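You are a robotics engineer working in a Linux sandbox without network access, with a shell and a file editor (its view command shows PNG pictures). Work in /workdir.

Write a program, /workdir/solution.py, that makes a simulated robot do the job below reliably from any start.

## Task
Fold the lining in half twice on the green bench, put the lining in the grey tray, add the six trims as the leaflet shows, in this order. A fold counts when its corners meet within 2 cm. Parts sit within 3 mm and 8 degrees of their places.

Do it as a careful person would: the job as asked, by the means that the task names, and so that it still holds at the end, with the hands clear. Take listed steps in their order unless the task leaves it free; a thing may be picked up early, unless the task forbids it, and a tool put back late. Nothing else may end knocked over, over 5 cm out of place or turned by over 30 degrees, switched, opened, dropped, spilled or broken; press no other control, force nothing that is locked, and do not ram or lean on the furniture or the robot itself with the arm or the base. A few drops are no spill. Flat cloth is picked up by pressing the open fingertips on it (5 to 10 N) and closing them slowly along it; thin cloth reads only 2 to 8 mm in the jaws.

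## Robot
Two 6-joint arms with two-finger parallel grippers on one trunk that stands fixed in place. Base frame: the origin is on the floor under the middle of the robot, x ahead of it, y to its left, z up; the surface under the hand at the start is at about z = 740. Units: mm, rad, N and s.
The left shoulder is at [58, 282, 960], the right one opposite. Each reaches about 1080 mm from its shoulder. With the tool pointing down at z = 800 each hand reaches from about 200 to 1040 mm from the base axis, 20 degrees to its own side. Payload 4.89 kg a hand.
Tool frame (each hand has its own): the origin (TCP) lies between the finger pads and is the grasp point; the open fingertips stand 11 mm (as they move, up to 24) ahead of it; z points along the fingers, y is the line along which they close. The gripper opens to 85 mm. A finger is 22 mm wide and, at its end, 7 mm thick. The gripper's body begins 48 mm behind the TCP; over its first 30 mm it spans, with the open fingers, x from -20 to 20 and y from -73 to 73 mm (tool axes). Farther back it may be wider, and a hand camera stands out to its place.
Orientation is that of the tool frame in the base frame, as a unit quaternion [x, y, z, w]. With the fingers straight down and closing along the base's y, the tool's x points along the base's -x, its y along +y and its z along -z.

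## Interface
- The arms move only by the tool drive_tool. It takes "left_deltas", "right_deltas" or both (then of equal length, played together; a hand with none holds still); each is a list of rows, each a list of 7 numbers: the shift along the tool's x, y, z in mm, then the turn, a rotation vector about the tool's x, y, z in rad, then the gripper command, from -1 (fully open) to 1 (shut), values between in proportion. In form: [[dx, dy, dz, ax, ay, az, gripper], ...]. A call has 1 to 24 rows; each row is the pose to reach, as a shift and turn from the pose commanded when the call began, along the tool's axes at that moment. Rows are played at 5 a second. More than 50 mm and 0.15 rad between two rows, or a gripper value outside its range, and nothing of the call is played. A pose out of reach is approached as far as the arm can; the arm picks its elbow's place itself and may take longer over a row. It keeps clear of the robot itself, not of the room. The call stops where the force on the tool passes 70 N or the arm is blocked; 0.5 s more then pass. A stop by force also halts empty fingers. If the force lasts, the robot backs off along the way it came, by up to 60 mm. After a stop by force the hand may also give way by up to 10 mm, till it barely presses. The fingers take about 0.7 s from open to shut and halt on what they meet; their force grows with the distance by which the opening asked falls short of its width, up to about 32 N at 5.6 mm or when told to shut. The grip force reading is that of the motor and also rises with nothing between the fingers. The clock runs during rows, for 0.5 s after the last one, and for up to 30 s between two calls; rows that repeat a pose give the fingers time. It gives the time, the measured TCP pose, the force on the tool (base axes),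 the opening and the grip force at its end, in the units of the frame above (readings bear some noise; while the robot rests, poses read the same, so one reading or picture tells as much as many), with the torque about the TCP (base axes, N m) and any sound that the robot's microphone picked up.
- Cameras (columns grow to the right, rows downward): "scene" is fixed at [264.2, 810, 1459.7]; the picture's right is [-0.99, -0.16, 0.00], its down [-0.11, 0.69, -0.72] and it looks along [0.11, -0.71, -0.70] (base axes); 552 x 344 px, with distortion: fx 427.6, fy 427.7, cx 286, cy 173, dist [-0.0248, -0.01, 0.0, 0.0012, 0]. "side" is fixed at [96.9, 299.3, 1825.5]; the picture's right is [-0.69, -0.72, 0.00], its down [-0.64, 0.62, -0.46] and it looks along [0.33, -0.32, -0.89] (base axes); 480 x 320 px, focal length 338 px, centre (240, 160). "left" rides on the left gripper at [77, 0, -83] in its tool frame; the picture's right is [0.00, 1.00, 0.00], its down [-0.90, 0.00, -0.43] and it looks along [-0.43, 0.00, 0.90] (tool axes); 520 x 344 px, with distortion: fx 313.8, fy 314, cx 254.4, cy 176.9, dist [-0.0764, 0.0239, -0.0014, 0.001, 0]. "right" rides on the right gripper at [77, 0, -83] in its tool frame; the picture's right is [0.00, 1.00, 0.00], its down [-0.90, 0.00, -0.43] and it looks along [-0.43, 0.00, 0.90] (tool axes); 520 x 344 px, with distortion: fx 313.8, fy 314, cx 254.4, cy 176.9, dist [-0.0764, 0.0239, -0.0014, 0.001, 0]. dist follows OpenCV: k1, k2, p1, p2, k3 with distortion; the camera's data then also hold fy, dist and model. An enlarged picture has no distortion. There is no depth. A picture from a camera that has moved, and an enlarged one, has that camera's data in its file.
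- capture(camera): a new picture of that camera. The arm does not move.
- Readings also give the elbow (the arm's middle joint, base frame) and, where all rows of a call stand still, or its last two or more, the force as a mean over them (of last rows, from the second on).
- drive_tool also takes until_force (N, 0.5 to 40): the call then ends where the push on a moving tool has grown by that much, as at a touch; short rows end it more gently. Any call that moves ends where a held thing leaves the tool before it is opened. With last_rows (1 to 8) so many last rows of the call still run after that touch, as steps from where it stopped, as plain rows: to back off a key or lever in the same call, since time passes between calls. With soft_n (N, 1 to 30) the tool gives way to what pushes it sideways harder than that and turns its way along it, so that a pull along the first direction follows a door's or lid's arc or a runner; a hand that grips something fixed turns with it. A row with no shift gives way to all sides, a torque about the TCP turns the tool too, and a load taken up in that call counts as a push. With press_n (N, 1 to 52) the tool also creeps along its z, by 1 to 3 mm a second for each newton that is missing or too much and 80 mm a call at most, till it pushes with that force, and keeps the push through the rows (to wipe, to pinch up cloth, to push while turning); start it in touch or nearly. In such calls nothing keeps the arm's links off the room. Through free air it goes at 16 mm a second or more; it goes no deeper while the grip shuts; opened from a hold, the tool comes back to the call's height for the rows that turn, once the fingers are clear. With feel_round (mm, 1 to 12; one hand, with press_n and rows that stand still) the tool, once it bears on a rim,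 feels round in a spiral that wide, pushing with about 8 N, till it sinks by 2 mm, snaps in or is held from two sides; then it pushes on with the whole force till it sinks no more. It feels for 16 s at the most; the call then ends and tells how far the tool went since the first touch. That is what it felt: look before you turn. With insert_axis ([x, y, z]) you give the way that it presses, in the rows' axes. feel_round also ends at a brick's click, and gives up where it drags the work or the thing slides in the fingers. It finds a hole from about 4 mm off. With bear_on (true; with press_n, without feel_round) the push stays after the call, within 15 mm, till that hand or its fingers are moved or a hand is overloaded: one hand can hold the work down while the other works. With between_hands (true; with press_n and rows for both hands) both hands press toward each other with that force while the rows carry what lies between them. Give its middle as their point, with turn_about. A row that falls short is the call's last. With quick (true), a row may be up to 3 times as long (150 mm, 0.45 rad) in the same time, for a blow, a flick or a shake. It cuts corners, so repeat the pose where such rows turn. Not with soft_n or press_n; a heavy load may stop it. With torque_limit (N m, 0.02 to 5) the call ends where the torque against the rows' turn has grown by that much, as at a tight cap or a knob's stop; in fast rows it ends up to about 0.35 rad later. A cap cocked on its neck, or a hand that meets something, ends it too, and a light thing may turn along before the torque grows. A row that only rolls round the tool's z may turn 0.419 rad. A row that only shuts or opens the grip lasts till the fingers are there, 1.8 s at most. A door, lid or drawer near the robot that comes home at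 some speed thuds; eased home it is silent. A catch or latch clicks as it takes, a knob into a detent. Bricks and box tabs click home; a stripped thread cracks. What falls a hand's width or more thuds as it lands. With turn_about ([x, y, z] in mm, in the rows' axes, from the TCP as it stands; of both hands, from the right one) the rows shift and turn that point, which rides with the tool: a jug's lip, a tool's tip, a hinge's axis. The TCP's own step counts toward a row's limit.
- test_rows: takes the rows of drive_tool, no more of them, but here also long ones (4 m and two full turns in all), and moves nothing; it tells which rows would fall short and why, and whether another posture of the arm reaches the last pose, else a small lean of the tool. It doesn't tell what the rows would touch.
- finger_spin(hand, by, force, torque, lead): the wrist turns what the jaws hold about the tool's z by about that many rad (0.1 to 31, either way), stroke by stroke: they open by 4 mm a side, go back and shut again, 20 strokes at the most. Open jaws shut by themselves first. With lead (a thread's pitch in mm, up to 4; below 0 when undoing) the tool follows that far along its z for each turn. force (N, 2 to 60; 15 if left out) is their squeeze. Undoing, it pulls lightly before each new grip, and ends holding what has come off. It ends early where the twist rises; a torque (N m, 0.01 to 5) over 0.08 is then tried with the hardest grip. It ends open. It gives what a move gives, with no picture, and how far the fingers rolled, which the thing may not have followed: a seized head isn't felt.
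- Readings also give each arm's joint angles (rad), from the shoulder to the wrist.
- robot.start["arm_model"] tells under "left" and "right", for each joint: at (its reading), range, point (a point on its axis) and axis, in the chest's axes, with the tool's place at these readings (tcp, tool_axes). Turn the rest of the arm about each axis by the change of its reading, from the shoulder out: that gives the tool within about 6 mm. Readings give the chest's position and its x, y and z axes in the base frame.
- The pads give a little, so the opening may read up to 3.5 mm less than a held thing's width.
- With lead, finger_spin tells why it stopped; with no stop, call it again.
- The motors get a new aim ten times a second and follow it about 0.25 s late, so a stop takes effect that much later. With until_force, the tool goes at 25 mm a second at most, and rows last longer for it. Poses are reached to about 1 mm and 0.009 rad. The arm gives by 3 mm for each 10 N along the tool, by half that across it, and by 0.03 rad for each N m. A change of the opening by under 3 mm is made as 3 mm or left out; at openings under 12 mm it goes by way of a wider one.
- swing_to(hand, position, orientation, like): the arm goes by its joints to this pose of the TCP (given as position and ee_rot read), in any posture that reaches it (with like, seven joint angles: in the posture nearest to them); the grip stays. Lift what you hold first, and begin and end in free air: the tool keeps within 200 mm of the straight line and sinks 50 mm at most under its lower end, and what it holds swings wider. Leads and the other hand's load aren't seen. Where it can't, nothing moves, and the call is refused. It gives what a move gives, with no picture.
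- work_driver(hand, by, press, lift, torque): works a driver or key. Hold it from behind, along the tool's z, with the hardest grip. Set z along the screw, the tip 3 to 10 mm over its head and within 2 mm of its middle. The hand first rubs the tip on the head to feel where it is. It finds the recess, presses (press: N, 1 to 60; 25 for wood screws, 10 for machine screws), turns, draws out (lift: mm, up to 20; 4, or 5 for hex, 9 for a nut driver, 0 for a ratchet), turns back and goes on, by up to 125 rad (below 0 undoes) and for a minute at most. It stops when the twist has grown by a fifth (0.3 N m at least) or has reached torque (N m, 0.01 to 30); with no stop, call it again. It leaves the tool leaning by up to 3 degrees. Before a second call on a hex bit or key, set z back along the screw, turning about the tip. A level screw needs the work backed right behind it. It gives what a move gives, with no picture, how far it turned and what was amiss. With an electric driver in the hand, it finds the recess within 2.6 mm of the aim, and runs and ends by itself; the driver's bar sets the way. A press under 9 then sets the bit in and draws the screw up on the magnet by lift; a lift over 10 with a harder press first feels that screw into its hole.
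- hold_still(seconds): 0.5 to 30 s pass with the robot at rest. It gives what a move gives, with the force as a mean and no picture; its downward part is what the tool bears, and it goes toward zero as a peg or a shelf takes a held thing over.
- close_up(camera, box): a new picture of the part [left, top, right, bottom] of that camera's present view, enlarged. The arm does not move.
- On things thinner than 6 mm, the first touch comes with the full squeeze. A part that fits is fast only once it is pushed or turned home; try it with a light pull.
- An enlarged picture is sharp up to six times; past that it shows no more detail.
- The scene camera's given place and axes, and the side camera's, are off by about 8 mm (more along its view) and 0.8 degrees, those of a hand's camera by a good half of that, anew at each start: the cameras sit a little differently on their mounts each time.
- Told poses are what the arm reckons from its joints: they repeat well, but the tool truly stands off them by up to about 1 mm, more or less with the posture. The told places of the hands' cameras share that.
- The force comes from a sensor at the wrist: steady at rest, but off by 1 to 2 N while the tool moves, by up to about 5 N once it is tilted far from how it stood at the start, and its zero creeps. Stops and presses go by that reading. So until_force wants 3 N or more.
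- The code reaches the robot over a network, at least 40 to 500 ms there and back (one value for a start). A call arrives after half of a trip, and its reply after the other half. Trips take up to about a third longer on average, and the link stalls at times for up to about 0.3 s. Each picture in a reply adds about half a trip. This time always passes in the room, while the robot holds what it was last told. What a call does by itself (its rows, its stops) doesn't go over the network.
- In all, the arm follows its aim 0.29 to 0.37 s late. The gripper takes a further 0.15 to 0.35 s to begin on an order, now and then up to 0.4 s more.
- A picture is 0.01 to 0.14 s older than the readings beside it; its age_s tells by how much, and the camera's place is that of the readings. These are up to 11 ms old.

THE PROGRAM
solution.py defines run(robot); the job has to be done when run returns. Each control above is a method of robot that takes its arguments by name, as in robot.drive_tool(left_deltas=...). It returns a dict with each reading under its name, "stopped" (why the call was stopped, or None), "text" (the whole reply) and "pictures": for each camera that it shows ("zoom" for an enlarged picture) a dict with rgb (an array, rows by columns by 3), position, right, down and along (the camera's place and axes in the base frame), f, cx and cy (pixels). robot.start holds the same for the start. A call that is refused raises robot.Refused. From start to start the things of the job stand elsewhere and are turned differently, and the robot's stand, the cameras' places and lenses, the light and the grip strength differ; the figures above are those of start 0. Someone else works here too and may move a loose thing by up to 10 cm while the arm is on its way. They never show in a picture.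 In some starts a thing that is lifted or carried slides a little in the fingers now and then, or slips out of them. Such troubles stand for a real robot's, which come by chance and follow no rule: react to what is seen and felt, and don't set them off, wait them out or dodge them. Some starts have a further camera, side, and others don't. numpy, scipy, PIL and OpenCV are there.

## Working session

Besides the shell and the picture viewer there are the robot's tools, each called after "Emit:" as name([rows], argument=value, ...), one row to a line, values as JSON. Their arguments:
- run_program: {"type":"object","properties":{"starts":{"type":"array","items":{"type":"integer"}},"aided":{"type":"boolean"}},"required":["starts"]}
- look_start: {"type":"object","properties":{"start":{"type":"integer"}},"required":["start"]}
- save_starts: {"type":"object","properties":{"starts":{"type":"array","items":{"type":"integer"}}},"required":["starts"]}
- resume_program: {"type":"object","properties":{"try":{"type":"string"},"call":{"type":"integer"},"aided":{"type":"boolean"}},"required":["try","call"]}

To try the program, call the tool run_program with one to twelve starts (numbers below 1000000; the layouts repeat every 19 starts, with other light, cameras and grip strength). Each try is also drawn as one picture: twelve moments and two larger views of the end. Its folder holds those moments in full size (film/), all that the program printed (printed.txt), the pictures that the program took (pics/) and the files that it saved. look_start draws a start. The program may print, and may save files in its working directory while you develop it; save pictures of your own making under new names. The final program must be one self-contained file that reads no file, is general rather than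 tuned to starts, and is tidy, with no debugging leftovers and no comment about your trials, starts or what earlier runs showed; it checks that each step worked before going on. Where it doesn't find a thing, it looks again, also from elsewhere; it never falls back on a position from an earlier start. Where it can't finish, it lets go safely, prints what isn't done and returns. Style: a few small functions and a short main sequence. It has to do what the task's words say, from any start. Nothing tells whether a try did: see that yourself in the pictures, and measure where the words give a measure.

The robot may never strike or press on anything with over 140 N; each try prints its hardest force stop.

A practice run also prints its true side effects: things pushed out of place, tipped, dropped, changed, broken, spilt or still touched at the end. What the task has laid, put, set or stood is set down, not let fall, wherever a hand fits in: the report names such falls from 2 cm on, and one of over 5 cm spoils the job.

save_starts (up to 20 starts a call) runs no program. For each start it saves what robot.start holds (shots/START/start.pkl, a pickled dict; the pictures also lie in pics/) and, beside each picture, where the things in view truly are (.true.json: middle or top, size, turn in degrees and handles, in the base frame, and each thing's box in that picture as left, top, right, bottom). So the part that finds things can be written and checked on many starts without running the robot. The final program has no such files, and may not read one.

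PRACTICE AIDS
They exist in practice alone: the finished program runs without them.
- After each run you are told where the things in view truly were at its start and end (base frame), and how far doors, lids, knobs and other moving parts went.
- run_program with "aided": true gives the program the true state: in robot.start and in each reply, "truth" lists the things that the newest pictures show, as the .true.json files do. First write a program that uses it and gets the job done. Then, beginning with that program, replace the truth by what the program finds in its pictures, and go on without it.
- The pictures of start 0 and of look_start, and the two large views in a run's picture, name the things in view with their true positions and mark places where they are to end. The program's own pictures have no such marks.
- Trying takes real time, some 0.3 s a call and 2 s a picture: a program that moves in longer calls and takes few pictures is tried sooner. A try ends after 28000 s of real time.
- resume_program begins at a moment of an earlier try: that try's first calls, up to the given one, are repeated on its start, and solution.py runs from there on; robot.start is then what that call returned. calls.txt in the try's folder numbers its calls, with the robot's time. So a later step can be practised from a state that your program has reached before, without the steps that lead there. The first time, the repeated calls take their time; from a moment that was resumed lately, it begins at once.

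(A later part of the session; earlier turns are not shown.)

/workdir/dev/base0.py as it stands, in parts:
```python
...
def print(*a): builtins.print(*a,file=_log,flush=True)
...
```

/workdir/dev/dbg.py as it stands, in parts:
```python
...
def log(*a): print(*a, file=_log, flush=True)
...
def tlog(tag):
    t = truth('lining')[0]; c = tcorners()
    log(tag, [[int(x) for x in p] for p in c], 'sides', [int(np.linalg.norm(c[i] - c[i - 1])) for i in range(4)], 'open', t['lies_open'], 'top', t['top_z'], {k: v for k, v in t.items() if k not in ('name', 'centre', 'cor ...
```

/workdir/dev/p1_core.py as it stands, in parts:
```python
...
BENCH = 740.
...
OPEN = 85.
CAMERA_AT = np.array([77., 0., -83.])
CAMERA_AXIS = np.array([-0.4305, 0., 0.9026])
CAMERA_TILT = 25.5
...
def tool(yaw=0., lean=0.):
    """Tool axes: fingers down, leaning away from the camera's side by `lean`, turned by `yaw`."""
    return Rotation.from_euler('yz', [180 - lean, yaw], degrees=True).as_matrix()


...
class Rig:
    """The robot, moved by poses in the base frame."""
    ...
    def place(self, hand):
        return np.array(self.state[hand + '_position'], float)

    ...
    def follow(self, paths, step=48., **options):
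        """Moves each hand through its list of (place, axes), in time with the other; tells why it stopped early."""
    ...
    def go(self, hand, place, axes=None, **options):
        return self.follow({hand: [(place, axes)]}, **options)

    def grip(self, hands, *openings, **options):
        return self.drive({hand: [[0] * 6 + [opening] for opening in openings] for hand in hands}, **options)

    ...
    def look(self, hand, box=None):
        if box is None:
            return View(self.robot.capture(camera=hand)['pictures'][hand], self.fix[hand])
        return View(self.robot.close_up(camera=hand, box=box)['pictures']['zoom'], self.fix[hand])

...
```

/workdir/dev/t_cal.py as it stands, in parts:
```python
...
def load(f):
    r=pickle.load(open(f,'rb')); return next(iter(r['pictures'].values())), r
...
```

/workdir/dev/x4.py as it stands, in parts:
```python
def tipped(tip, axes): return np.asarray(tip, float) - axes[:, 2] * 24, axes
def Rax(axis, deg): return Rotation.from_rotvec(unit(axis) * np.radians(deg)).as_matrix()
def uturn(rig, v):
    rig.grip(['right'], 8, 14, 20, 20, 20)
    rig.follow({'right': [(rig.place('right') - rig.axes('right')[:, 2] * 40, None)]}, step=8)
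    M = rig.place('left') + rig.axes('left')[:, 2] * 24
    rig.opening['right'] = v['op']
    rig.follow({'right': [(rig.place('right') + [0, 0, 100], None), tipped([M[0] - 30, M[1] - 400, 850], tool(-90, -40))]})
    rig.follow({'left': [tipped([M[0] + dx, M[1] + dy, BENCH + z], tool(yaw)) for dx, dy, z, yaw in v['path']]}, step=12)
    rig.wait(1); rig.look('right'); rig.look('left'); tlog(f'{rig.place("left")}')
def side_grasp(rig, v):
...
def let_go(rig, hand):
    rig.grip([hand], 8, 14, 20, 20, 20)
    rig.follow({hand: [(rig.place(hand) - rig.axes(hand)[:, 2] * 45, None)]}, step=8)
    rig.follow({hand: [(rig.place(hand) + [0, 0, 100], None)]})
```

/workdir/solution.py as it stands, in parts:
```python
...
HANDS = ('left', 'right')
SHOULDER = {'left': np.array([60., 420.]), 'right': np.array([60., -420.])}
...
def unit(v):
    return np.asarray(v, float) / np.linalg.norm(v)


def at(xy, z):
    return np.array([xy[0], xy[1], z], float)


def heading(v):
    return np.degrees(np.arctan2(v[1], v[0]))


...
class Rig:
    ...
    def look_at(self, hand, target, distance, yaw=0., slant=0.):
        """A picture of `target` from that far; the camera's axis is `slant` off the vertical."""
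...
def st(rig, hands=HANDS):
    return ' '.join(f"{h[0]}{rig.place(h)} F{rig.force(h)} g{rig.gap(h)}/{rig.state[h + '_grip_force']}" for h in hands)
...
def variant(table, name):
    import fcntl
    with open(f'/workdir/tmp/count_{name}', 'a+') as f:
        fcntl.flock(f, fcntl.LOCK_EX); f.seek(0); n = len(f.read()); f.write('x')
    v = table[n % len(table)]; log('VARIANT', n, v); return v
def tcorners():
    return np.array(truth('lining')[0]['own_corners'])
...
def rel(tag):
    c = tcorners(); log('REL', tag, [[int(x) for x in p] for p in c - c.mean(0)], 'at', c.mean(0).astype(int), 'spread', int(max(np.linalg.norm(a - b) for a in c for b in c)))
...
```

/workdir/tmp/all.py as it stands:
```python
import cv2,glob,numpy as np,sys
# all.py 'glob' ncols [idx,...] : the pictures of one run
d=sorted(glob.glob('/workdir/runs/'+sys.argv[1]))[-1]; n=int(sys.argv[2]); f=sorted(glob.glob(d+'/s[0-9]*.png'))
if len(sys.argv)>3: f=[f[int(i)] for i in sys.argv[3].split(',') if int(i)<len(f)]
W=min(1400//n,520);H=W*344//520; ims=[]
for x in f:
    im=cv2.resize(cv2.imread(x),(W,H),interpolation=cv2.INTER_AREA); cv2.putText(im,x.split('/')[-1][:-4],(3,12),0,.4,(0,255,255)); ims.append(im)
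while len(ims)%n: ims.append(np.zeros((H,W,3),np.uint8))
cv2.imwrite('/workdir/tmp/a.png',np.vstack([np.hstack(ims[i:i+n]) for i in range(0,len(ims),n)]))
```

View /workdir/tmp/a.png

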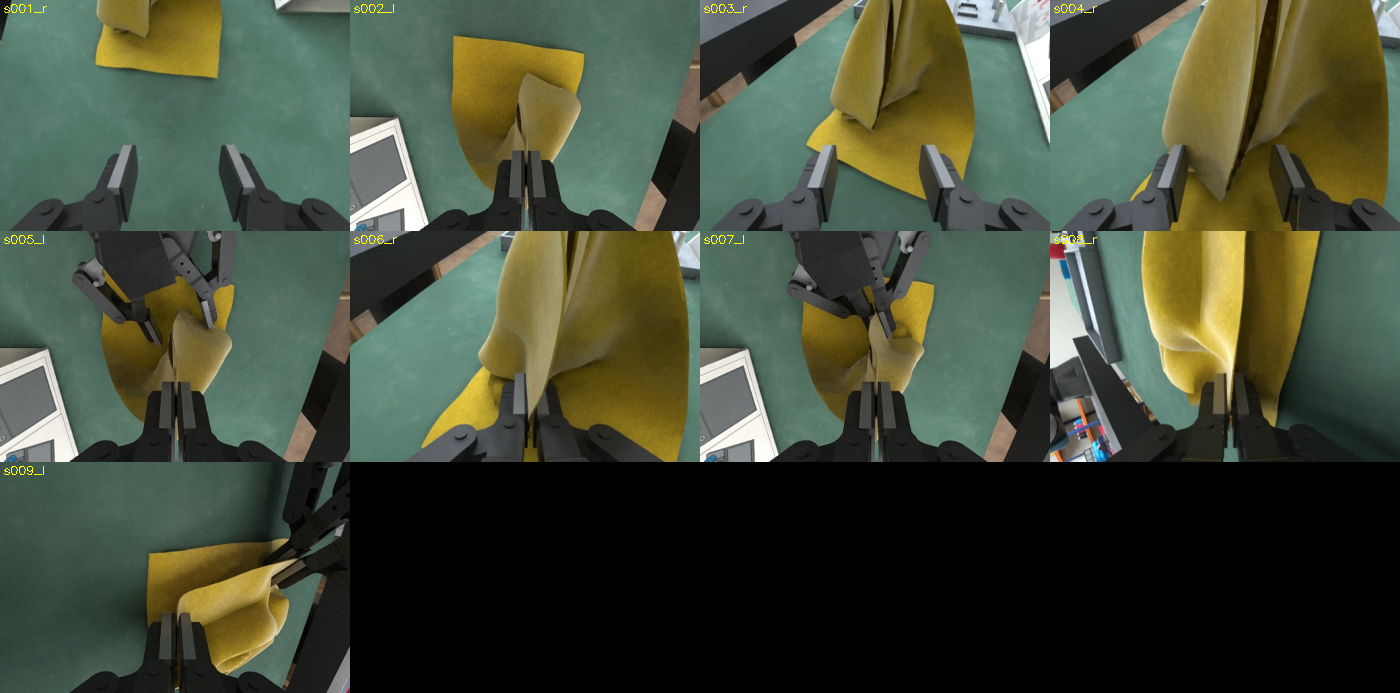

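```bash
cd /workdir
cat > dev/e28.py <<'E'
def side_look(rig, target, dist=330, az=-100, el=30):
    """camera up"""
    axes = tool(az, -(90 - el) - CAMERA_TILT)
    rig.opening['right'] = OPEN
    rig.go('right', np.asarray(target, float) - axes @ (CAMERA_AXIS * dist + CAMERA_AT), axes); rig.wait(); return rig.look('right')
def run(robot):
    rig = Rig(robot); rig.opening.update(left=0, right=0)
    rig.grip(['right'], 8, 14, 20, 20, 20)
    rig.follow({'right': [(rig.place('right') - rig.axes('right')[:, 2] * 40, None)]}, step=8)
    rig.follow({'right': [(rig.place('right') + [0, 0, 100], None), (np.array([400., -430, 1000]), tool(-90, -30))]})
    M = rig.place('left') + rig.axes('left')[:, 2] * 24; log(M); tlog('c')
    side_look(rig, [430, -130, 920], 430, -90, 25)
    for dx, dy, z, yaw, wait in ((-20, -5, 70, -90, 0), (-40, -40, 140, -90, 0), (-40, -90, 250, -90, 1), (-40, -110, 380, -90, 1), (-40, -110, 380, -30, 1), (-40, -110, 380, 30, 1), (-40, -110, 380, 90, 1), (-40, -110, 380, 135, 1)):
        rig.follow({'left': [tipped([M[0] + dx, M[1] + dy, BENCH + z], tool(yaw))]}, step=15)
        if wait: rig.wait(2); rig.look('right'); rig.look('left'); tlog(f'{rig.place("left")} {yaw}')
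E
dev/mk x1 x2 x3 x4 e28
```

```text
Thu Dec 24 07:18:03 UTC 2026
```

Emit:
resume_program(try="039_start152", call=35, aided=true)

```text
start 152: the program ran to its end; ended at 135 s after 33 calls; force stops 0; side effects: lining is still touched; pressed on wallx- with the arm or base; picture: runs/042_start152/film.png
truly, at the start (base frame, mm): lining middle [407.0, -355.0, 753.0], its own corners [[380.0, -401.0, 741.0], [317.0, -346.0, 741.0], [361.0, -203.0, 741.0], [522.0, -417.0, 741.0]], 38% lying open; green bench top [620.0, 125.0, 740.0], turned 90.0 degrees; grey tray top [360.0, 170.0, 746.0], turned -90.0 degrees; small webbing roll middle [540.0, 433.0, 761.0], turned -9.0 degrees; small thread cone middle [466.0, 446.0, 788.0], turned -84.0 degrees; zip tape roll middle [418.0, 368.0, 764.0], turned -84.0 degrees; wound bobbin middle [406.0, 421.0, 755.0], turned 35.0 degrees; wound bobbin middle [357.0, 361.0, 755.0], turned -50.0 degrees; strap buckle middle [247.0, 392.0, 755.0], turned 75.0 degrees; tray leaflet middle [690.0, -10.0, 873.0], turned -90.0 degrees; trims board middle [400.0, 401.0, 747.0], turned -84.0 degrees; grey tray middle [420.0, 170.0, 774.0], turned -90.0 degrees
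truly, at the end (base frame, mm): lining middle [427.0, -120.0, 972.0], its own corners [[393.0, -109.0, 813.0], [462.0, -151.0, 984.0], [452.0, -180.0, 988.0], [390.0, -101.0, 816.0]], 11% lying open; green bench top [620.0, 125.0, 740.0], turned 90.0 degrees; grey tray top [360.0, 170.0, 746.0], turned -90.0 degrees; small webbing roll middle [540.0, 433.0, 761.0], turned -9.0 degrees; small thread cone middle [466.0, 446.0, 788.0], turned -84.0 degrees; zip tape roll middle [418.0, 368.0, 764.0], turned -84.0 degrees; wound bobbin middle [406.0, 421.0, 755.0], turned 35.0 degrees; wound bobbin middle [357.0, 361.0, 755.0], turned -50.0 degrees; strap buckle middle [247.0, 392.0, 755.0], turned 75.0 degrees; tray leaflet middle [690.0, -10.0, 873.0], turned -90.0 degrees
```

```bash
cd /workdir; cat runs/042*/log.txt | cut -c1-160; python3 - <<'E'
import cv2,glob,numpy as np
f=sorted(glob.glob('runs/042*/s0*_r.png'))[1:]
ims=[cv2.imread(x)[:,145:375] for x in f]
g=sorted(glob.glob('runs/042*/s0*_l.png'))
im2=[cv2.imread(x)[:280,145:375] for x in g]
cv2.imwrite('tmp/a.png',np.vstack([np.hstack(ims),np.hstack(im2)]))
E
```

```text
[482.7 -27.6 757.7]
c [[346, -327, 741], [342, -17, 745], [344, -12, 744], [345, -323, 741]] sides [4, 310, 5, 311] open 0.5 top 769.0 {}
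    !call 5 drive_tool [] stopped=stopped in row 7 (right hand): the arm was blocked (forearm on something ou ['the right forearm leant on something, up to 177 
[ 441.9 -118.4 1013.9] -90 [[438, -236, 741], [451, -92, 853], [465, -91, 855], [435, -233, 741]] sides [4, 182, 14, 184] open 0.15 top 1005.0 {}
[ 442.6 -136.8 1143.6] -90 [[484, -181, 816], [426, -118, 979], [435, -107, 984], [481, -185, 818]] sides [5, 184, 15, 189] open 0.11 top 1134.0 {}
[ 443.2 -137.3 1144.2] -30 [[503, -122, 815], [415, -137, 980], [411, -124, 986], [505, -127, 818]] sides [6, 187, 14, 192] open 0.11 top 1134.0 {}
[ 442.5 -138.  1144.2] 30 [[454, -83, 814], [430, -164, 981], [415, -162, 986], [462, -81, 817]] sides [8, 187, 15, 193] open 0.11 top 1134.0 {}
[ 442.5 -138.  1143.7] 90 [[404, -97, 813], [458, -159, 981], [446, -175, 985], [407, -87, 816]] sides [10, 187, 20, 194] open 0.11 top 1133.0 {}
    !call 30 drive_tool [] stopped=None ['left hand out of reach, approached as far as the arm can: row 6 (row 6: joint 6 at its end (1 is at the shoulder); sho
[ 443.6 -136.6 1144.2] 135 [[392, -110, 813], [462, -151, 984], [452, -180, 988], [390, -101, 816]] sides [9, 189, 30, 199] open 0.11 top 1133.0 {}
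```

View /workdir/tmp/a.png

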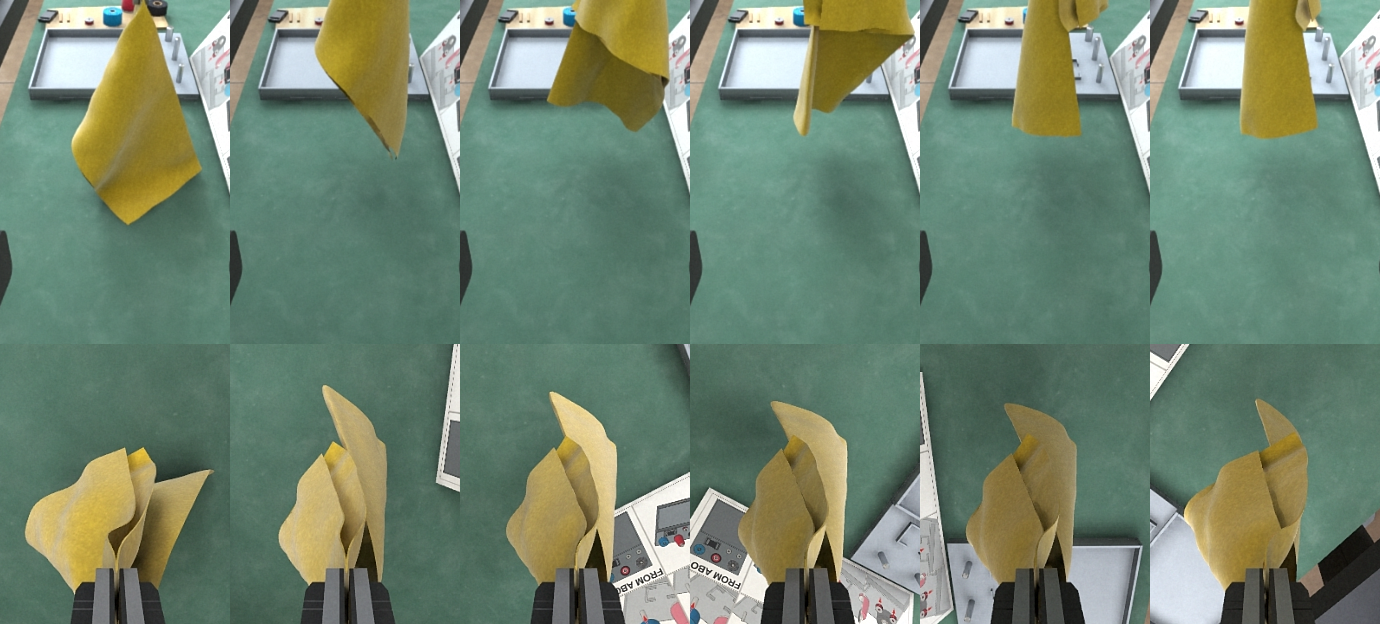

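```bash
cd /workdir; grep -n "call 5" runs/042*/log.txt | cut -c1-600; cat runs/042*/calls.txt | sed -n 34,44p | cut -c1-300; python3 - <<'E'
import pickle,glob,numpy as np
np.set_printoptions(precision=2,suppress=True,linewidth=200)
r=pickle.load(open(sorted(glob.glob('runs/042*/s001*.pkl'))[0],'rb'))['r']
for k in r:
    if k.startswith('right'): print(k,r[k])
s=pickle.load(open('shots/0/start.pkl','rb'))
import pprint; pprint.pprint(s['arm_model']['right'],width=200)
E
```

```text
3:    !call 5 drive_tool [] stopped=stopped in row 7 (right hand): the arm was blocked (forearm on something ou ['the right forearm leant on something, up to 177 N']
34 86.1 s drive_tool
35 86.2 s capture
36 88.7 s drive_tool
37 90.7 s drive_tool
38 96.2 s drive_tool
39 97.2 s drive_tool
40 100.1 s drive_tool
41 101.2 s hold_still
42 101.2 s capture
43 103.0 s drive_tool
44 104.9 s drive_tool
{'at': [0.21345, 0.22166, 0.0, 1.63293, 1.85389, 1.57202, 0.21345],
 'axis': [[0.0, 0.0, 1.0], [-0.2118, 0.9773, 0.0], [0.0, 0.0, 0.0], [-0.2118, 0.9773, 0.0], [0.2118, -0.9773, 0.0], [-0.9773, -0.2118, 0.0006], [-0.0003, -0.0014, -1.0]],
 'point': [[60.0, -420.0, 0.0], [30.8, -285.1, 0.0], [30.8, -285.1, 0.0], [149.8, -393.4, 414.6], [517.6, -313.7, 304.9], [490.7, -189.6, 304.9], [588.4, -168.5, 204.8]],
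 'range': [[-2.96706, 2.96706], [-1.65806, 1.95477], [0.0, 0.0], [0.03491, 2.86234], [-1.15192, 4.76475], [-2.96706, 2.96706], [-3.05433, 3.05433]],
 'slides': [False, False, False, False, False, False, False],
 'tcp': [588.4, -168.7, 62.8],
 'tool_axes': [[-1.0, 0.0001, 0.0003], [0.0001, 1.0, -0.0014], [-0.0003, -0.0014, -1.0]]}
```

View /workdir/runs/042_start152/film.png

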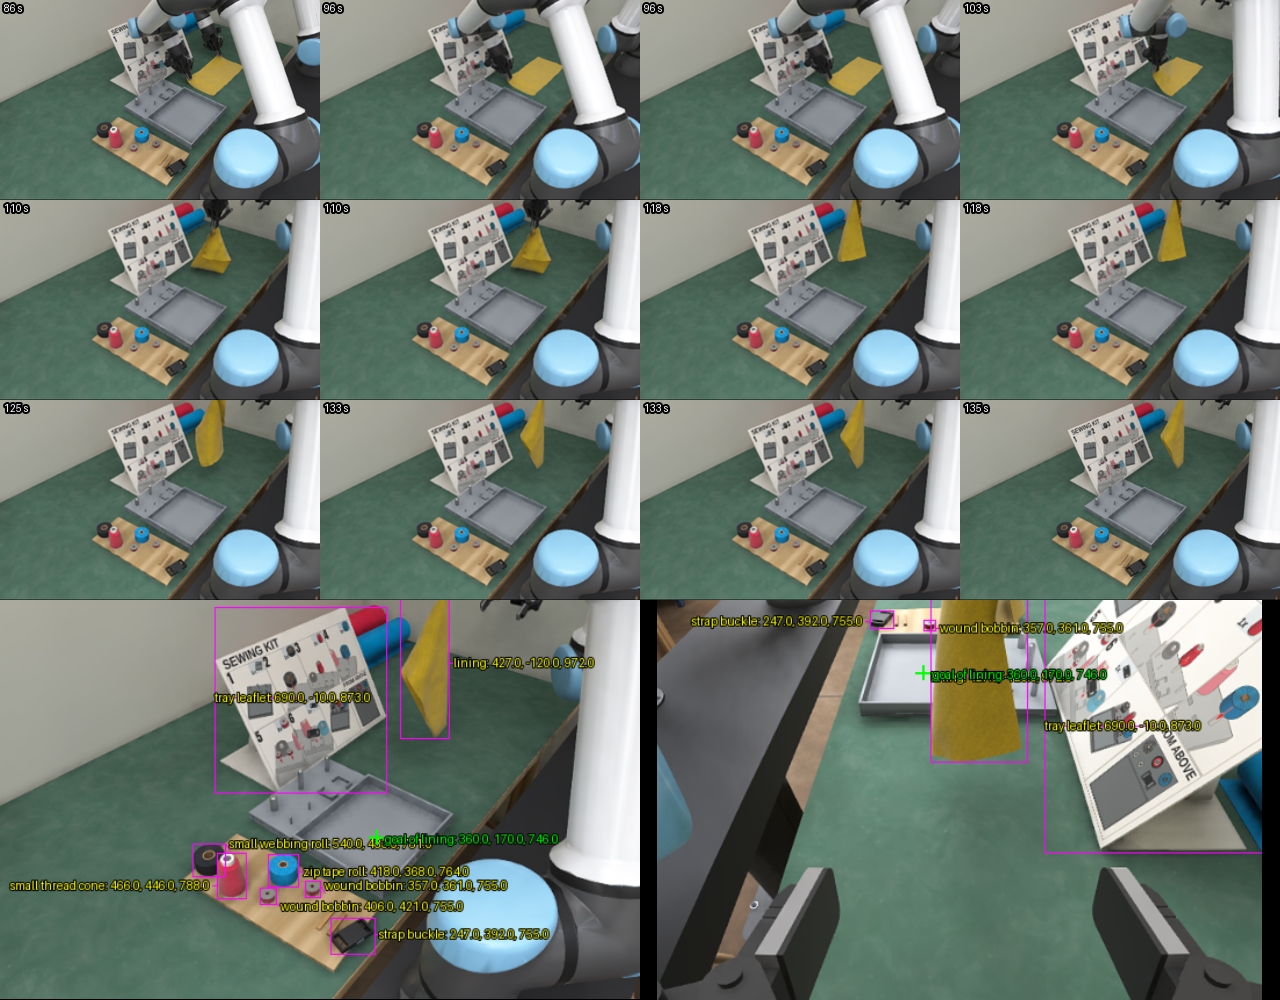

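```bash
cd /workdir; python3 - <<'E'
import cv2,numpy as np
a=[cv2.imread(f'start0/pics/000_{n}.png') for n in ('scene','side')]
a=[cv2.resize(x,(700,440),interpolation=cv2.INTER_CUBIC) for x in a]
cv2.imwrite('tmp/a.png',np.hstack(a))
E
ls runs/042*/ runs/042*/film; tail -5 runs/042*/printed.txt
```

```text
runs/042_start152/:
calls.txt
film
film.png
log.txt
pics
printed.txt
s001_r.pkl
s001_r.png
s002_r.pkl
s002_r.png
s003_l.pkl
s003_l.png
s004_r.pkl
s004_r.png
s005_l.pkl
s005_l.png
s006_r.pkl
s006_r.png
s007_l.pkl
s007_l.png
s008_r.pkl
s008_r.png
s009_l.pkl
s009_l.png
s010_r.pkl
s010_r.png
s011_l.pkl
s011_l.png
s012_r.pkl
s012_r.png
s013_l.pkl
s013_l.png
solution.py

runs/042_start152/film:
00_86s.png
01_96s.png
02_96s.png
03_103s.png
04_110s.png
05_110s.png
06_118s.png
07_118s.png
08_125s.png
09_133s.png
10_133s.png
11_135s.png
```

View /workdir/tmp/a.png

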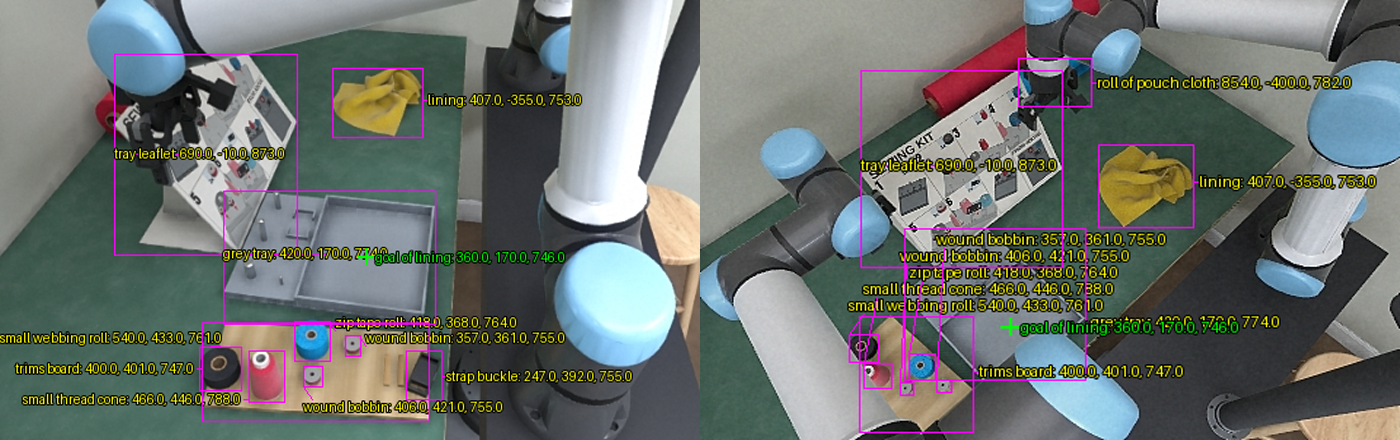

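```bash
cd /workdir
cat >> dev/x4.py <<'E'
def arm(hand, place, axes):
    s = 1 if hand == 'right' else -1
    W = place - 242 * axes[:, 2]; d = W[:2] - SHOULDER[hand]
    psi = np.arctan2(d[1], d[0]) - s * np.arcsin(134 / np.linalg.norm(d))
    n = s * np.array([-np.sin(psi), np.cos(psi), 0]); u = -s * unit(np.cross(n, axes[:, 2]))
    w1 = W - 100 * u - 127 * n
    return W, w1, np.linalg.norm(w1 - at(SHOULDER[hand], 960)), np.degrees(np.arccos(n @ axes[:, 2]))
def Rtool(phi, out, cam=180):
    return Rax([1, 0, 0], phi) @ Rax([0, 1, 0], -out) @ tool(cam)
def Ltool(yaw, out, back=0):
    return Rax([1, 0, 0], -back) @ Rax([0, 1, 0], out) @ tool(yaw)
def both(rig, v, x, y, z, phi, yaw, out=10, lout=40, W=None):
    return {'right': tipped([x, y, BENCH + z], Rtool(phi, out, v['cam'])), 'left': tipped([x + (W or v['w']), y, BENCH + z], Ltool(yaw, lout))}
def run_through(rig, stages, step=12):
    return rig.follow({h: [s[h] for s in stages] for h in HANDS}, step=step)
def swing(rig, goal, n=5, lift=0):
    """both hands to goal keeping their distance"""
    A0 = {h: rig.axes(h) for h in HANDS}; t0 = {h: rig.place(h) + A0[h][:, 2] * 24 for h in HANDS}
    t1 = {h: goal[h][0] + goal[h][1][:, 2] * 24 for h in HANDS}
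    e0, e1 = t0['left'] - t0['right'], t1['left'] - t1['right']; log('edge', np.linalg.norm(e0), np.linalg.norm(e1)); out = []
    for k in np.linspace(0, 1, n + 1)[1:]:
        l = t0['left'] + (t1['left'] - t0['left']) * k + [0, 0, lift * np.sin(k * np.pi)]
        e = unit(e0 + (e1 - e0) * k) * (np.linalg.norm(e0) * (1 - k) + np.linalg.norm(e1) * k)
        mix = lambda a, b: a @ Rotation.from_rotvec(Rotation.from_matrix(a.T @ b).as_rotvec() * k).as_matrix()
        out.append({'right': tipped(l - e, mix(A0['right'], goal['right'][1])), 'left': tipped(l, mix(A0['left'], goal['left'][1]))})
    return out
def fold_over(rig, v, held):
    v['w'] = min(np.linalg.norm(rig.place('left') + rig.axes('left')[:, 2] * 24 - rig.place('right') - rig.axes('right')[:, 2] * 24), 125)
    x = v['x']
    run_through(rig, swing(rig, both(rig, v, x, -150, 180, 15, 30)))
    rig.wait(1); rig.look('left'); tlog('UP')
    run_through(rig, [both(rig, v, x, v['ydrag'], 170, 5, 20)])
    rig.wait(1); rig.look('left'); rig.look('right'); tlog('DRAG')
    c = tcorners(); P = (c[0] + c[3])[:2] / 2
    xs, ys = P[0] + abs(held[0]), P[1] - held[2]
    run_through(rig, [both(rig, v, xs, ys + 125, 135, 20, 40), both(rig, v, xs, ys + 55, 95, 35, 70, 5, 35), both(rig, v, xs, ys + 12, 40, v['tilt1'], 90, 0, 35), both(rig, v, xs, ys, v['h'], v['tilt1'], 90, 0, 35)])
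    rig.look('right'); rig.look('left'); rel('DOWN'); log(st(rig))
def finish(rig):
    let_go(rig, 'left')
    P = tcorners()[0]
    rig.look_at('left', P + [50, 50, 0], 280, yaw=-90, slant=35); rel('LEFT OFF')
    let_go(rig, 'right')
    rig.look('left'); rel('FOLD2'); tlog('end')
E
cat > dev/e29.py <<'E'
P5 = ((-20, -5, 70, -90), (-40, -40, 135, -70), (-40, -100, 155, -20), (-45, -170, 160, 40), (-60, -235, 160, 90))
TABLE = [dict(op=40, path=P5, az=125, tilt=72, up=22, depth=24, tilt1=50, h=11, cam=180, x=360, ydrag=50),
         dict(op=50, path=P5[:4], az=90, tilt=75, up=22, depth=24, tilt1=50, h=11, cam=180, x=360, ydrag=50)]
def run(robot):
    rig = Rig(robot); rig.opening.update(left=0, right=0)
    v = variant(TABLE, 'e29')
    uturn(rig, v)
    held = side_grasp(rig, v)
    fold_over(rig, v, held)
    finish(rig)
E
sed -i 's/M\[1\] - 400, 850\], tool(-90, -40)/M[1] - 340, 850], tool(-90, -40)/' dev/x4.py
dev/mk x1 x2 x3 x4 e29; python3 - <<'E'
import os; os.chdir('/tmp')
exec(open('/workdir/solution.py').read())
for h,(p,a) in (('right',tipped([450,-370,850],tool(-90,-40))),('right',tipped([420,-360,800],tool(-55,-72))),('right',tipped([360,50,910],Rtool(5,10))),('right',tipped([370,-130,750],Rtool(50,0))),('left',tipped([490,-130,750],Ltool(90,35))),('right',(np.array([430,-435,1028]),tool(-90,-90))),('right',(np.array([588.5,-168.9,1022.9]),tool()))): print(h,arm(h,p,a))
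print(Rtool(50,0))
E
```

```text
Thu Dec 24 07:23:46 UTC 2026
right (array([ 450. , -541. , 1053.8]), array([ 302.6, -590.1, 1098.3]), np.float64(326.9867454428209), np.float64(58.839898838680284))
right (array([ 565.1, -567.2,  882.2]), array([ 471. , -658.8,  976.4]), np.float64(475.5995969631687), np.float64(67.24824696320239))
right (array([ 313.8,   27.2, 1171. ]), array([ 335. , -132. , 1152.6]), np.float64(442.31055370320405), np.float64(93.61793305352809))
right (array([ 370. , -333.8,  921. ]), array([ 252.9, -443.7,  939.4]), np.float64(195.46902057892584), np.float64(40.845531567446244))
left (array([ 642.6, -130. ,  967.9]), array([ 641.2,   23.6, 1018.2]), np.float64(705.9202892433904), np.float64(71.4307838497829))
right (array([ 430., -677., 1028.]), array([ 329.8, -755. , 1128. ]), np.float64(461.8073191277939), np.float64(52.08803513472047))
right (array([ 588.5, -168.9, 1264.9]), array([ 517.5, -314.1, 1264.9]), np.float64(559.9168807065864), np.float64(90.0))
[[ 1.  -0.  -0. ]
 [ 0.  -0.6  0.8]
 [-0.  -0.8 -0.6]]
```

```bash
cd /workdir; sed -i 's/az=125, tilt=72/az=118, tilt=70/' dev/e29.py; dev/mk x1 x2 x3 x4 e29
```

```text
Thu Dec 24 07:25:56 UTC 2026
```

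Emit:
resume_program(try="039_start152", call=35, aided=true)

```text
start 152: the program crashed; ended at 137 s after 21 calls; force stops 0; side effects: lining is still touched; picture: runs/043_start152/film.png
truly, at the start (base frame, mm): lining middle [407.0, -355.0, 753.0], its own corners [[380.0, -401.0, 741.0], [317.0, -346.0, 741.0], [361.0, -203.0, 741.0], [522.0, -417.0, 741.0]], 38% lying open; green bench top [620.0, 125.0, 740.0], turned 90.0 degrees; grey tray top [360.0, 170.0, 746.0], turned -90.0 degrees; small webbing roll middle [540.0, 433.0, 761.0], turned -9.0 degrees; small thread cone middle [466.0, 446.0, 788.0], turned -84.0 degrees; zip tape roll middle [418.0, 368.0, 764.0], turned -84.0 degrees; wound bobbin middle [406.0, 421.0, 755.0], turned 35.0 degrees; wound bobbin middle [357.0, 361.0, 755.0], turned -50.0 degrees; strap buckle middle [247.0, 392.0, 755.0], turned 75.0 degrees; tray leaflet middle [690.0, -10.0, 873.0], turned -90.0 degrees; trims board middle [400.0, 401.0, 747.0], turned -84.0 degrees; grey tray middle [420.0, 170.0, 774.0], turned -90.0 degrees
truly, at the end (base frame, mm): lining middle [395.0, -178.0, 831.0], its own corners [[288.0, -219.0, 741.0], [331.0, -173.0, 909.0], [334.0, -173.0, 911.0], [328.0, -250.0, 742.0]], 22% lying open; green bench top [620.0, 125.0, 740.0], turned 90.0 degrees; grey tray top [360.0, 170.0, 746.0], turned -90.0 degrees; small webbing roll middle [540.0, 433.0, 761.0], turned -9.0 degrees; small thread cone middle [466.0, 446.0, 788.0], turned -84.0 degrees; zip tape roll middle [418.0, 368.0, 764.0], turned -84.0 degrees; wound bobbin middle [406.0, 421.0, 755.0], turned 35.0 degrees; wound bobbin middle [357.0, 361.0, 755.0], turned -50.0 degrees; strap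 buckle middle [247.0, 392.0, 755.0], turned 75.0 degrees; tray leaflet middle [690.0, -10.0, 873.0], turned -90.0 degrees; grey tray middle [420.0, 170.0, 774.0], turned -90.0 degrees
Traceback (most recent call last):
  File "solution.py", line 971, in run
    fold_over(rig, v, held)
    ~~~~~~~~~^^^^^^^^^^^^^^
  File "solution.py", line 951, in fold_over
    run_through(rig, [both(rig, v, x, v['ydrag'], 170, 5, 20)])
    ~~~~~~~~~~~^^^^^^^^^^^^^^^^^^^^^^^^^^^^^^^^^^^^^^^^^^^^^^^^
  File "solution.py", line 934, in run_through
    return rig.follow({h: [s[h] for s in stages] for h in HANDS}, step=step)
           ~~~~~~~~~~^^^^^^^^^^^^^^^^^^^^^^^^^^^^^^^^^^^^^^^^^^^^^^^^^^^^^^^
  File "solution.py", line 215, in follow
    row = first + self.drive(rows, **options)
                  ~~~~~~~~~~^^^^^^^^^^^^^^^^^
  File "solution.py", line 171, in drive
    raise Failed('the arm cannot get there')
<run_path>.Failed: the arm cannot get there
```

Emit:
resume_program(try="039_start152", call=35, aided=true)

```text
start 152: the program crashed; ended at 141 s after 21 calls; force stops 0; side effects: lining is still touched; picture: runs/044_start152/film.png
truly, at the start (base frame, mm): lining middle [407.0, -355.0, 753.0], its own corners [[380.0, -401.0, 741.0], [317.0, -346.0, 741.0], [361.0, -203.0, 741.0], [522.0, -417.0, 741.0]], 38% lying open; green bench top [620.0, 125.0, 740.0], turned 90.0 degrees; grey tray top [360.0, 170.0, 746.0], turned -90.0 degrees; small webbing roll middle [540.0, 433.0, 761.0], turned -9.0 degrees; small thread cone middle [466.0, 446.0, 788.0], turned -84.0 degrees; zip tape roll middle [418.0, 368.0, 764.0], turned -84.0 degrees; wound bobbin middle [406.0, 421.0, 755.0], turned 35.0 degrees; wound bobbin middle [357.0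, 361.0, 755.0], turned -50.0 degrees; strap buckle middle [247.0, 392.0, 755.0], turned 75.0 degrees; tray leaflet middle [690.0, -10.0, 873.0], turned -90.0 degrees; trims board middle [400.0, 401.0, 747.0], turned -84.0 degrees; grey tray middle [420.0, 170.0, 774.0], turned -90.0 degrees
truly, at the end (base frame, mm): lining middle [407.0, -180.0, 796.0], its own corners [[347.0, -287.0, 741.0], [368.0, -174.0, 794.0], [368.0, -172.0, 796.0], [346.0, -282.0, 741.0]], 24% lying open; green bench top [620.0, 125.0, 740.0], turned 90.0 degrees; grey tray top [360.0, 170.0, 746.0], turned -90.0 degrees; small webbing roll middle [540.0, 433.0, 761.0], turned -9.0 degrees; small thread cone middle [466.0, 446.0, 788.0], turned -84.0 degrees; zip tape roll middle [418.0, 368.0, 764.0], turned -84.0 degrees; wound bobbin middle [406.0, 421.0, 755.0], turned 35.0 degrees; wound bobbin middle [357.0, 361.0, 755.0], turned -50.0 degrees; strap buckle middle [247.0, 392.0, 755.0], turned 75.0 degrees; tray leaflet middle [690.0, -10.0, 873.0], turned -90.0 degrees; grey tray middle [420.0, 170.0, 774.0], turned -90.0 degrees
Traceback (most recent call last):
  File "solution.py", line 971, in run
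    fold_over(rig, v, held)
    ~~~~~~~~~^^^^^^^^^^^^^^
  File "solution.py", line 951, in fold_over
    run_through(rig, [both(rig, v, x, v['ydrag'], 170, 5, 20)])
    ~~~~~~~~~~~^^^^^^^^^^^^^^^^^^^^^^^^^^^^^^^^^^^^^^^^^^^^^^^^
  File "solution.py", line 934, in run_through
    return rig.follow({h: [s[h] for s in stages] for h in HANDS}, step=step)
           ~~~~~~~~~~^^^^^^^^^^^^^^^^^^^^^^^^^^^^^^^^^^^^^^^^^^^^^^^^^^^^^^^
  File "solution.py", line 215, in follow
    row = first + self.drive(rows, **options)
                  ~~~~~~~~~~^^^^^^^^^^^^^^^^^
  File "solution.py", line 171, in drive
    raise Failed('the arm cannot get there')
<run_path>.Failed: the arm cannot get there
```

```bash
cd /workdir; cat runs/04[34]*/log.txt | grep -v VARIANT | cut -c1-230; python3 tmp/all.py '043*' 5 2,3,4,5,7,8,9,11,12,13; cp tmp/a.png tmp/b.png; python3 tmp/all.py '044*' 5 2,3,4,5,7,8,9,11,12,13; python3 -c "
import cv2,numpy as np; cv2.imwrite('/workdir/tmp/a.png',np.vstack([cv2.imread('/workdir/tmp/b.png'),cv2.imread('/workdir/tmp/a.png')]))"
```

```text
[ 424.3 -263.1  924. ] [[350, -303, 741], [416, -277, 758], [417, -278, 762], [350, -300, 741]] sides [3, 72, 4, 73] open 0.19 top 914.0 {}
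HELD [-28.4   2.3 -12.9] [-28.7  -1.  -19.4] l[ 424.3 -263.1  924. ] F[0.2 0.3 0.4] g2.1/35.6 r[ 417.4 -273.6  788.5] F[ 0.5 -2.1  1.9] g2.4/24.6
edge 121.35150580762263 121.35150580762269
    !call 18 drive_tool [] stopped=None ['right hand out of reach, approached as far as the arm can: row 19 (row 19: joint 6 at its end (1 is at the shoulder); short by 5.0 mm and 0.052 rad)']
UP [[288, -219, 741], [330, -174, 908], [332, -173, 911], [328, -250, 742]] sides [50, 177, 3, 185] open 0.22 top 938.0 {}
    !call 21 drive_tool [] stopped=None ['right hand out of reach, approached as far as the arm can: row 1 (row 1: joint 6 at its end (1 is at the shoulder); short by 11.0 mm and 0.017 rad)']
[ 439.2 -198.3  924.2] [[350, -303, 741], [383, -171, 774], [381, -171, 773], [350, -299, 741]] sides [4, 140, 2, 135] open 0.26 top 914.0 {}
HELD [-33.5   0.  -17.3] [-30.3  -0.9 -17.1] l[ 439.1 -198.2  924. ] F[-0.5  0.4 -0.8] g2.1/35.6 r[ 395.8 -174.9  803.1] F[0.4 0.  2.4] g3.3/9.0
edge 121.07223512099941 121.07223512099944
    !call 18 drive_tool [] stopped=None ["right hand out of reach, approached as far as the arm can: row 4 (row 4: the arm would meet the robot's body; short by 8.0 mm and 0.087 rad)", "right hand out of reach, approached as far a
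UP [[347, -287, 741], [368, -174, 794], [368, -172, 795], [346, -282, 741]] sides [5, 126, 2, 124] open 0.23 top 921.0 {}
    !call 21 drive_tool [] stopped=None ["right hand out of reach, approached as far as the arm can: row 1 (row 1: the arm would meet the robot's body; short by 12.0 mm and 0.07 rad)", "right hand out of reach, approached as far a
```

View /workdir/tmp/a.png

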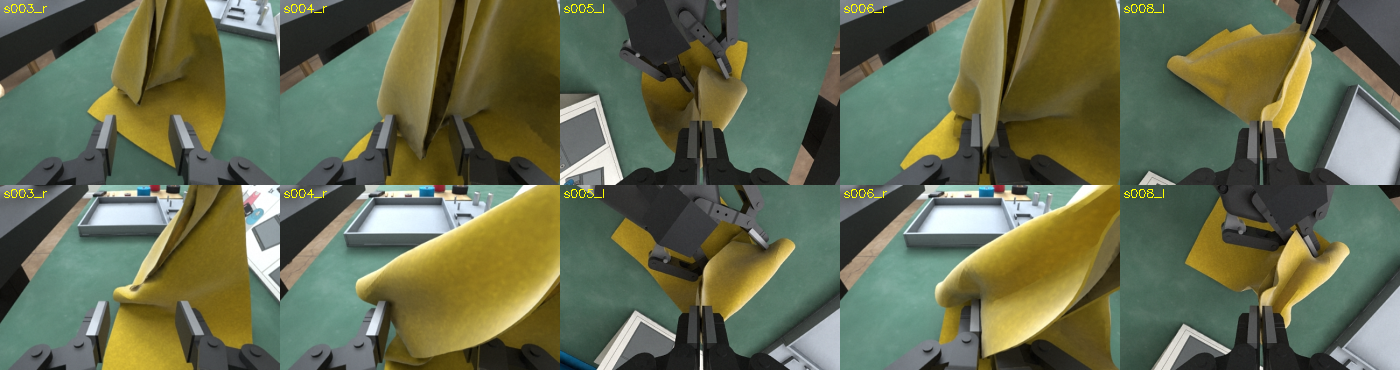

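```bash
cd /workdir
cat > dev/x5.py <<'E'
def tipped(tip, axes): return np.asarray(tip, float) - axes[:, 2] * 24, axes
def Rax(axis, deg): return Rotation.from_rotvec(unit(axis) * np.radians(deg)).as_matrix()
def let_go(rig, hand, back=45):
    rig.grip([hand], 8, 14, 20, 20, 20)
    rig.follow({hand: [(rig.place(hand) - rig.axes(hand)[:, 2] * back, None)]}, step=8)
    rig.follow({hand: [(rig.place(hand) + [0, 0, 100], None)]})
def spat(xy, az, tilt, op, clear=1.5):
    """tool points along azimuth az, tilted from vertical; xy = lower pad's tip; camera on the tool's left"""
    A = Rax([0, 0, 1], az - 90) @ Rax([1, 0, 0], tilt) @ tool(0)
    n = A[:, 1] * np.sign(A[2, 1])
    pad = at(xy, BENCH + clear + 7 * n[2])
    return tipped(pad + n * op / 2, A)
def trace_edge(rig, v):
    c = tcorners()[:, :2]; P, Q = (c[0] + c[3]) / 2, (c[1] + c[2]) / 2
    d = unit(Q - P); w = np.array([d[1], -d[0]]); az = heading(d)
    tip = rig.place('right') + rig.axes('right')[:, 2] * 24
    u0, d0 = (tip[:2] - P) @ w, (tip[:2] - P) @ d; log('u0', u0, d0)
    op, T, D = v['op'], v['tilt'], v['depth']
    rig.follow({'right': [spat(tip[:2], az + 90, T, 0, 6)]}, step=8)
    rig.grip(['right'], *np.linspace(4, op, 4), op, op, op)
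    rig.follow({'right': [spat(P + w * (u0 - 8) + d * d0, az + 90, T, op)]}, step=8)
    rig.look('left'); tlog('LOOSE')
    rig.follow({'right': [spat(P + w * (u0 - 8 - 12 * k) + d * (d0 + (D - d0) * k), az + 90 - 90 * k, T, op) for k in (.25, .5, .75, 1)]}, step=8)
    rig.look('left'); rig.look('right'); tlog('PIVOT')
    rig.follow({'right': [spat(P + w * v['u'] + d * D, az, T, op)]}, step=6)
    rig.look('left'); rig.look('right'); tlog('TRACED')
    rig.grip(['right'], 8, 0, 0, 0, 0); rig.look('left'); log(st(rig))
    A = rig.axes('right'); tip = rig.place('right') + A[:, 2] * 24; c = tcorners()
    log('HELD', (c[0] - tip) @ A, (c[3] - tip) @ A)
def flip(rig, v):
    c = tcorners()[:, :2]; P, Q = (c[0] + c[3]) / 2, (c[1] + c[2]) / 2
    A = rig.axes('right'); d = unit(A[:2, 2]); w = np.array([d[1], -d[0]]); az = heading(d)
    t0 = (rig.place('right') + A[:, 2] * 24)[:2]; t1 = Q + w * v['u'] - d * v['depth'] * v.get('k', 1)
    path = []
    for a in np.linspace(0, 180, 13)[1:]:
        k = (1 - np.cos(np.radians(a))) / 2
        T = np.interp(a, [0, v.get('hold', 45), 150, 180], [v['tilt'], v['tilt'], -v['tilt1'], -v['tilt1']])
        path.append(tipped(at(t0 + (t1 - t0) * k, BENCH + v['h'] + v['apex'] * np.sin(np.radians(a))), Rax([0, 0, 1], az - 90) @ Rax([1, 0, 0], T) @ tool(0)))
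    for part in (path[:4], path[4:8], path[8:10], path[10:]):
        rig.follow({'right': part}, step=12); rig.look('left'); rel('arc')
    rig.look('right'); log(st(rig))
    let_go(rig, 'right')
    rig.look('left'); rel('FOLD2'); tlog('end')
E
cat > dev/e30.py <<'E'
TABLE = [dict(op=18, tilt=50, depth=24, u=76, apex=110, tilt1=45, h=12)]
def run(robot):
    rig = Rig(robot); rig.opening.update(left=0, right=0)
    v = variant(TABLE, 'e30')
    let_go(rig, 'left')
    rig.look_at('left', np.array([430., -230, 760]), 480, yaw=-60, slant=25)
    trace_edge(rig, v)
    rig.look_at('left', np.array([420., -150, 780]), 600, yaw=-60, slant=35)
    flip(rig, v)
E
dev/mk x1 x2 x3 x5 e30; python3 - <<'E'
import os; os.chdir('/tmp')
exec(open('/workdir/solution.py').read()); exec(open('/workdir/dev/x4.py').read().split('def arm')[1].split('def Rtool')[0].join(['def arm','']))
print(spat([480,-305],180,35,0)); print(Rax([0,1,0],35)@tool(90))
for p,a in (spat([420,-300],90,50,18),spat([480,-300],135,50,18),spat([480,-300],180,50,18),tipped([420,-40,752],Rax([1,0,0],-45)@tool())): print(arm('right',p,a))
for t,d,y,s in (([430., -230, 760],480,-60,25),([420., -150, 780],600,-60,35)):
    a=tool(y,s-25.5); p=np.array(t)-a@(CAMERA_AXIS*d+CAMERA_AT); print(p,arm('left',p,a))
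E
```

```text
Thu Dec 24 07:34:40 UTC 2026
(array([ 493.8, -305. ,  765.2]), array([[-0. , -0.8, -0.6],
       [-1. ,  0. ,  0. ],
       [-0. ,  0.6, -0.8]]))
[[-0.  -0.8 -0.6]
 [-1.   0.   0. ]
 [ 0.   0.6 -0.8]]
(array([ 420. , -498. ,  924.7]), array([ 280.2, -557.7,  979.7]), np.float64(260.4458070911662), np.float64(50.328499905028465))
(array([ 620. , -440. ,  924.7]), array([ 518.6, -543.2,  996.9]), np.float64(476.3017757246642), np.float64(68.11263888279879))
(array([ 678. , -300. ,  924.7]), array([ 610.8, -425.5, 1001.3]), np.float64(552.4035258622266), np.float64(90.99657208850871))
(array([420. , 148.1, 940.1]), array([455.4,   1.6, 998.6]), np.float64(579.2852098225687), np.float64(119.33464279662192))
[ 366.7 -120.4 1111.4] (array([ 367.8, -122.2, 1353.4]), array([ 395.3,   37.1, 1354.2]), np.float64(643.7621864635322), np.float64(90.10387971551434))
[ 292.8   70.4 1202.3] (array([ 272.8,  105. , 1441. ]), array([ 265.5,  265.8, 1426. ]), np.float64(532.1520757752381), np.float64(86.04851215402186))
```

Emit:
resume_program(try="039_start152", call=35, aided=true)

```text
start 152: the program ran to its end; ended at 139 s after 34 calls; force stops 0; side effects: none; picture: runs/045_start152/film.png
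truly, at the start (base frame, mm): lining middle [407.0, -355.0, 753.0], its own corners [[380.0, -401.0, 741.0], [317.0, -346.0, 741.0], [361.0, -203.0, 741.0], [522.0, -417.0, 741.0]], 38% lying open; green bench top [620.0, 125.0, 740.0], turned 90.0 degrees; grey tray top [360.0, 170.0, 746.0], turned -90.0 degrees; small webbing roll middle [540.0, 433.0, 761.0], turned -9.0 degrees; small thread cone middle [466.0, 446.0, 788.0], turned -84.0 degrees; zip tape roll middle [418.0, 368.0, 764.0], turned -84.0 degrees; wound bobbin middle [406.0, 421.0, 755.0], turned 35.0 degrees; wound bobbin middle [357.0, 361.0, 755.0], turned -50.0 degrees; strap buckle middle [247.0, 392.0, 755.0], turned 75.0 degrees; tray leaflet middle [690.0, -10.0, 873.0], turned -90.0 degrees; trims board middle [400.0, 401.0, 747.0], turned -84.0 degrees; grey tray middle [420.0, 170.0, 774.0], turned -90.0 degrees
truly, at the end (base frame, mm): lining middle [402.0, -105.0, 744.0], its own corners [[290.0, -89.0, 742.0], [344.0, -16.0, 745.0], [346.0, -11.0, 744.0], [296.0, -99.0, 743.0]], 32% lying open; green bench top [620.0, 125.0, 740.0], turned 90.0 degrees; grey tray top [360.0, 175.0, 746.0], turned -90.0 degrees; small webbing roll middle [540.0, 433.0, 761.0], turned -9.0 degrees; small thread cone middle [466.0, 446.0, 788.0], turned -84.0 degrees; zip tape roll middle [418.0, 368.0, 764.0], turned -84.0 degrees; wound bobbin middle [406.0, 421.0, 755.0], turned 35.0 degrees; wound bobbin middle [357.0, 361.0, 755.0], turned -50.0 degrees; strap buckle middle [247.0, 392.0, 755.0], turned 75.0 degrees; grey tray middle [420.0, 175.0, 774.0], turned -90.0 degrees; tray leaflet middle [690.0, -10.0, 873.0], turned -90.0 degrees; trims board middle [400.0, 401.0, 747.0],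 turned -84.0 degrees
```

```bash
cd /workdir; cat runs/045*/log.txt | grep -v VARIANT | cut -c1-230; python3 tmp/all.py '045*' 4
```

```text
u0 138.3409304379572 14.380971804540577
LOOSE [[344, -325, 741], [343, -17, 745], [345, -12, 744], [343, -321, 741]] sides [4, 308, 5, 309] open 0.5 top 759.0 {}
PIVOT [[346, -324, 741], [343, -17, 745], [345, -12, 744], [346, -320, 741]] sides [4, 307, 5, 308] open 0.48 top 771.0 {}
TRACED [[344, -324, 741], [344, -16, 746], [346, -11, 745], [347, -320, 741]] sides [5, 308, 5, 309] open 0.44 top 783.0 {}
l[ 367.5 -119.8 1111.4] F[ 0.2 -0.6  0.1] g84.9/0.2 r[ 422.  -312.8  769. ] F[0.4 0.  1.4] g1.5/19.3
HELD [ 80.  -27.8 -13.7] [ 75.  -25.9 -11.4]
REL arc [[-11, -145, 13], [4, 146, -9], [6, 151, -10], [1, -151, 5]] at [ 339 -162  755] spread 303
REL arc [[-16, -41, -2], [14, 46, 2], [16, 51, 1], [-15, -55, -1]] at [329 -62 743] spread 111
REL arc [[-26, -35, -2], [22, 37, 2], [24, 42, 1], [-21, -45, -1]] at [321 -53 744] spread 99
REL arc [[-28, -35, -1], [24, 37, 1], [26, 42, 0], [-23, -45, 0]] at [319 -53 743] spread 101
l[ 292.7   69.8 1203.2] F[ 0.5 -0.5  0.1] g84.9/0.0 r[421.3 -20.2 770.4] F[ 0.7 -2.4  6.4] g1.5/18.9
REL FOLD2 [[-29, -35, -1], [25, 37, 1], [27, 42, 0], [-23, -45, 0]] at [319 -53 743] spread 101
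end [[290, -89, 742], [344, -16, 745], [346, -11, 744], [296, -99, 743]] sides [11, 90, 5, 101] open 0.32 top 765.0 {}
```

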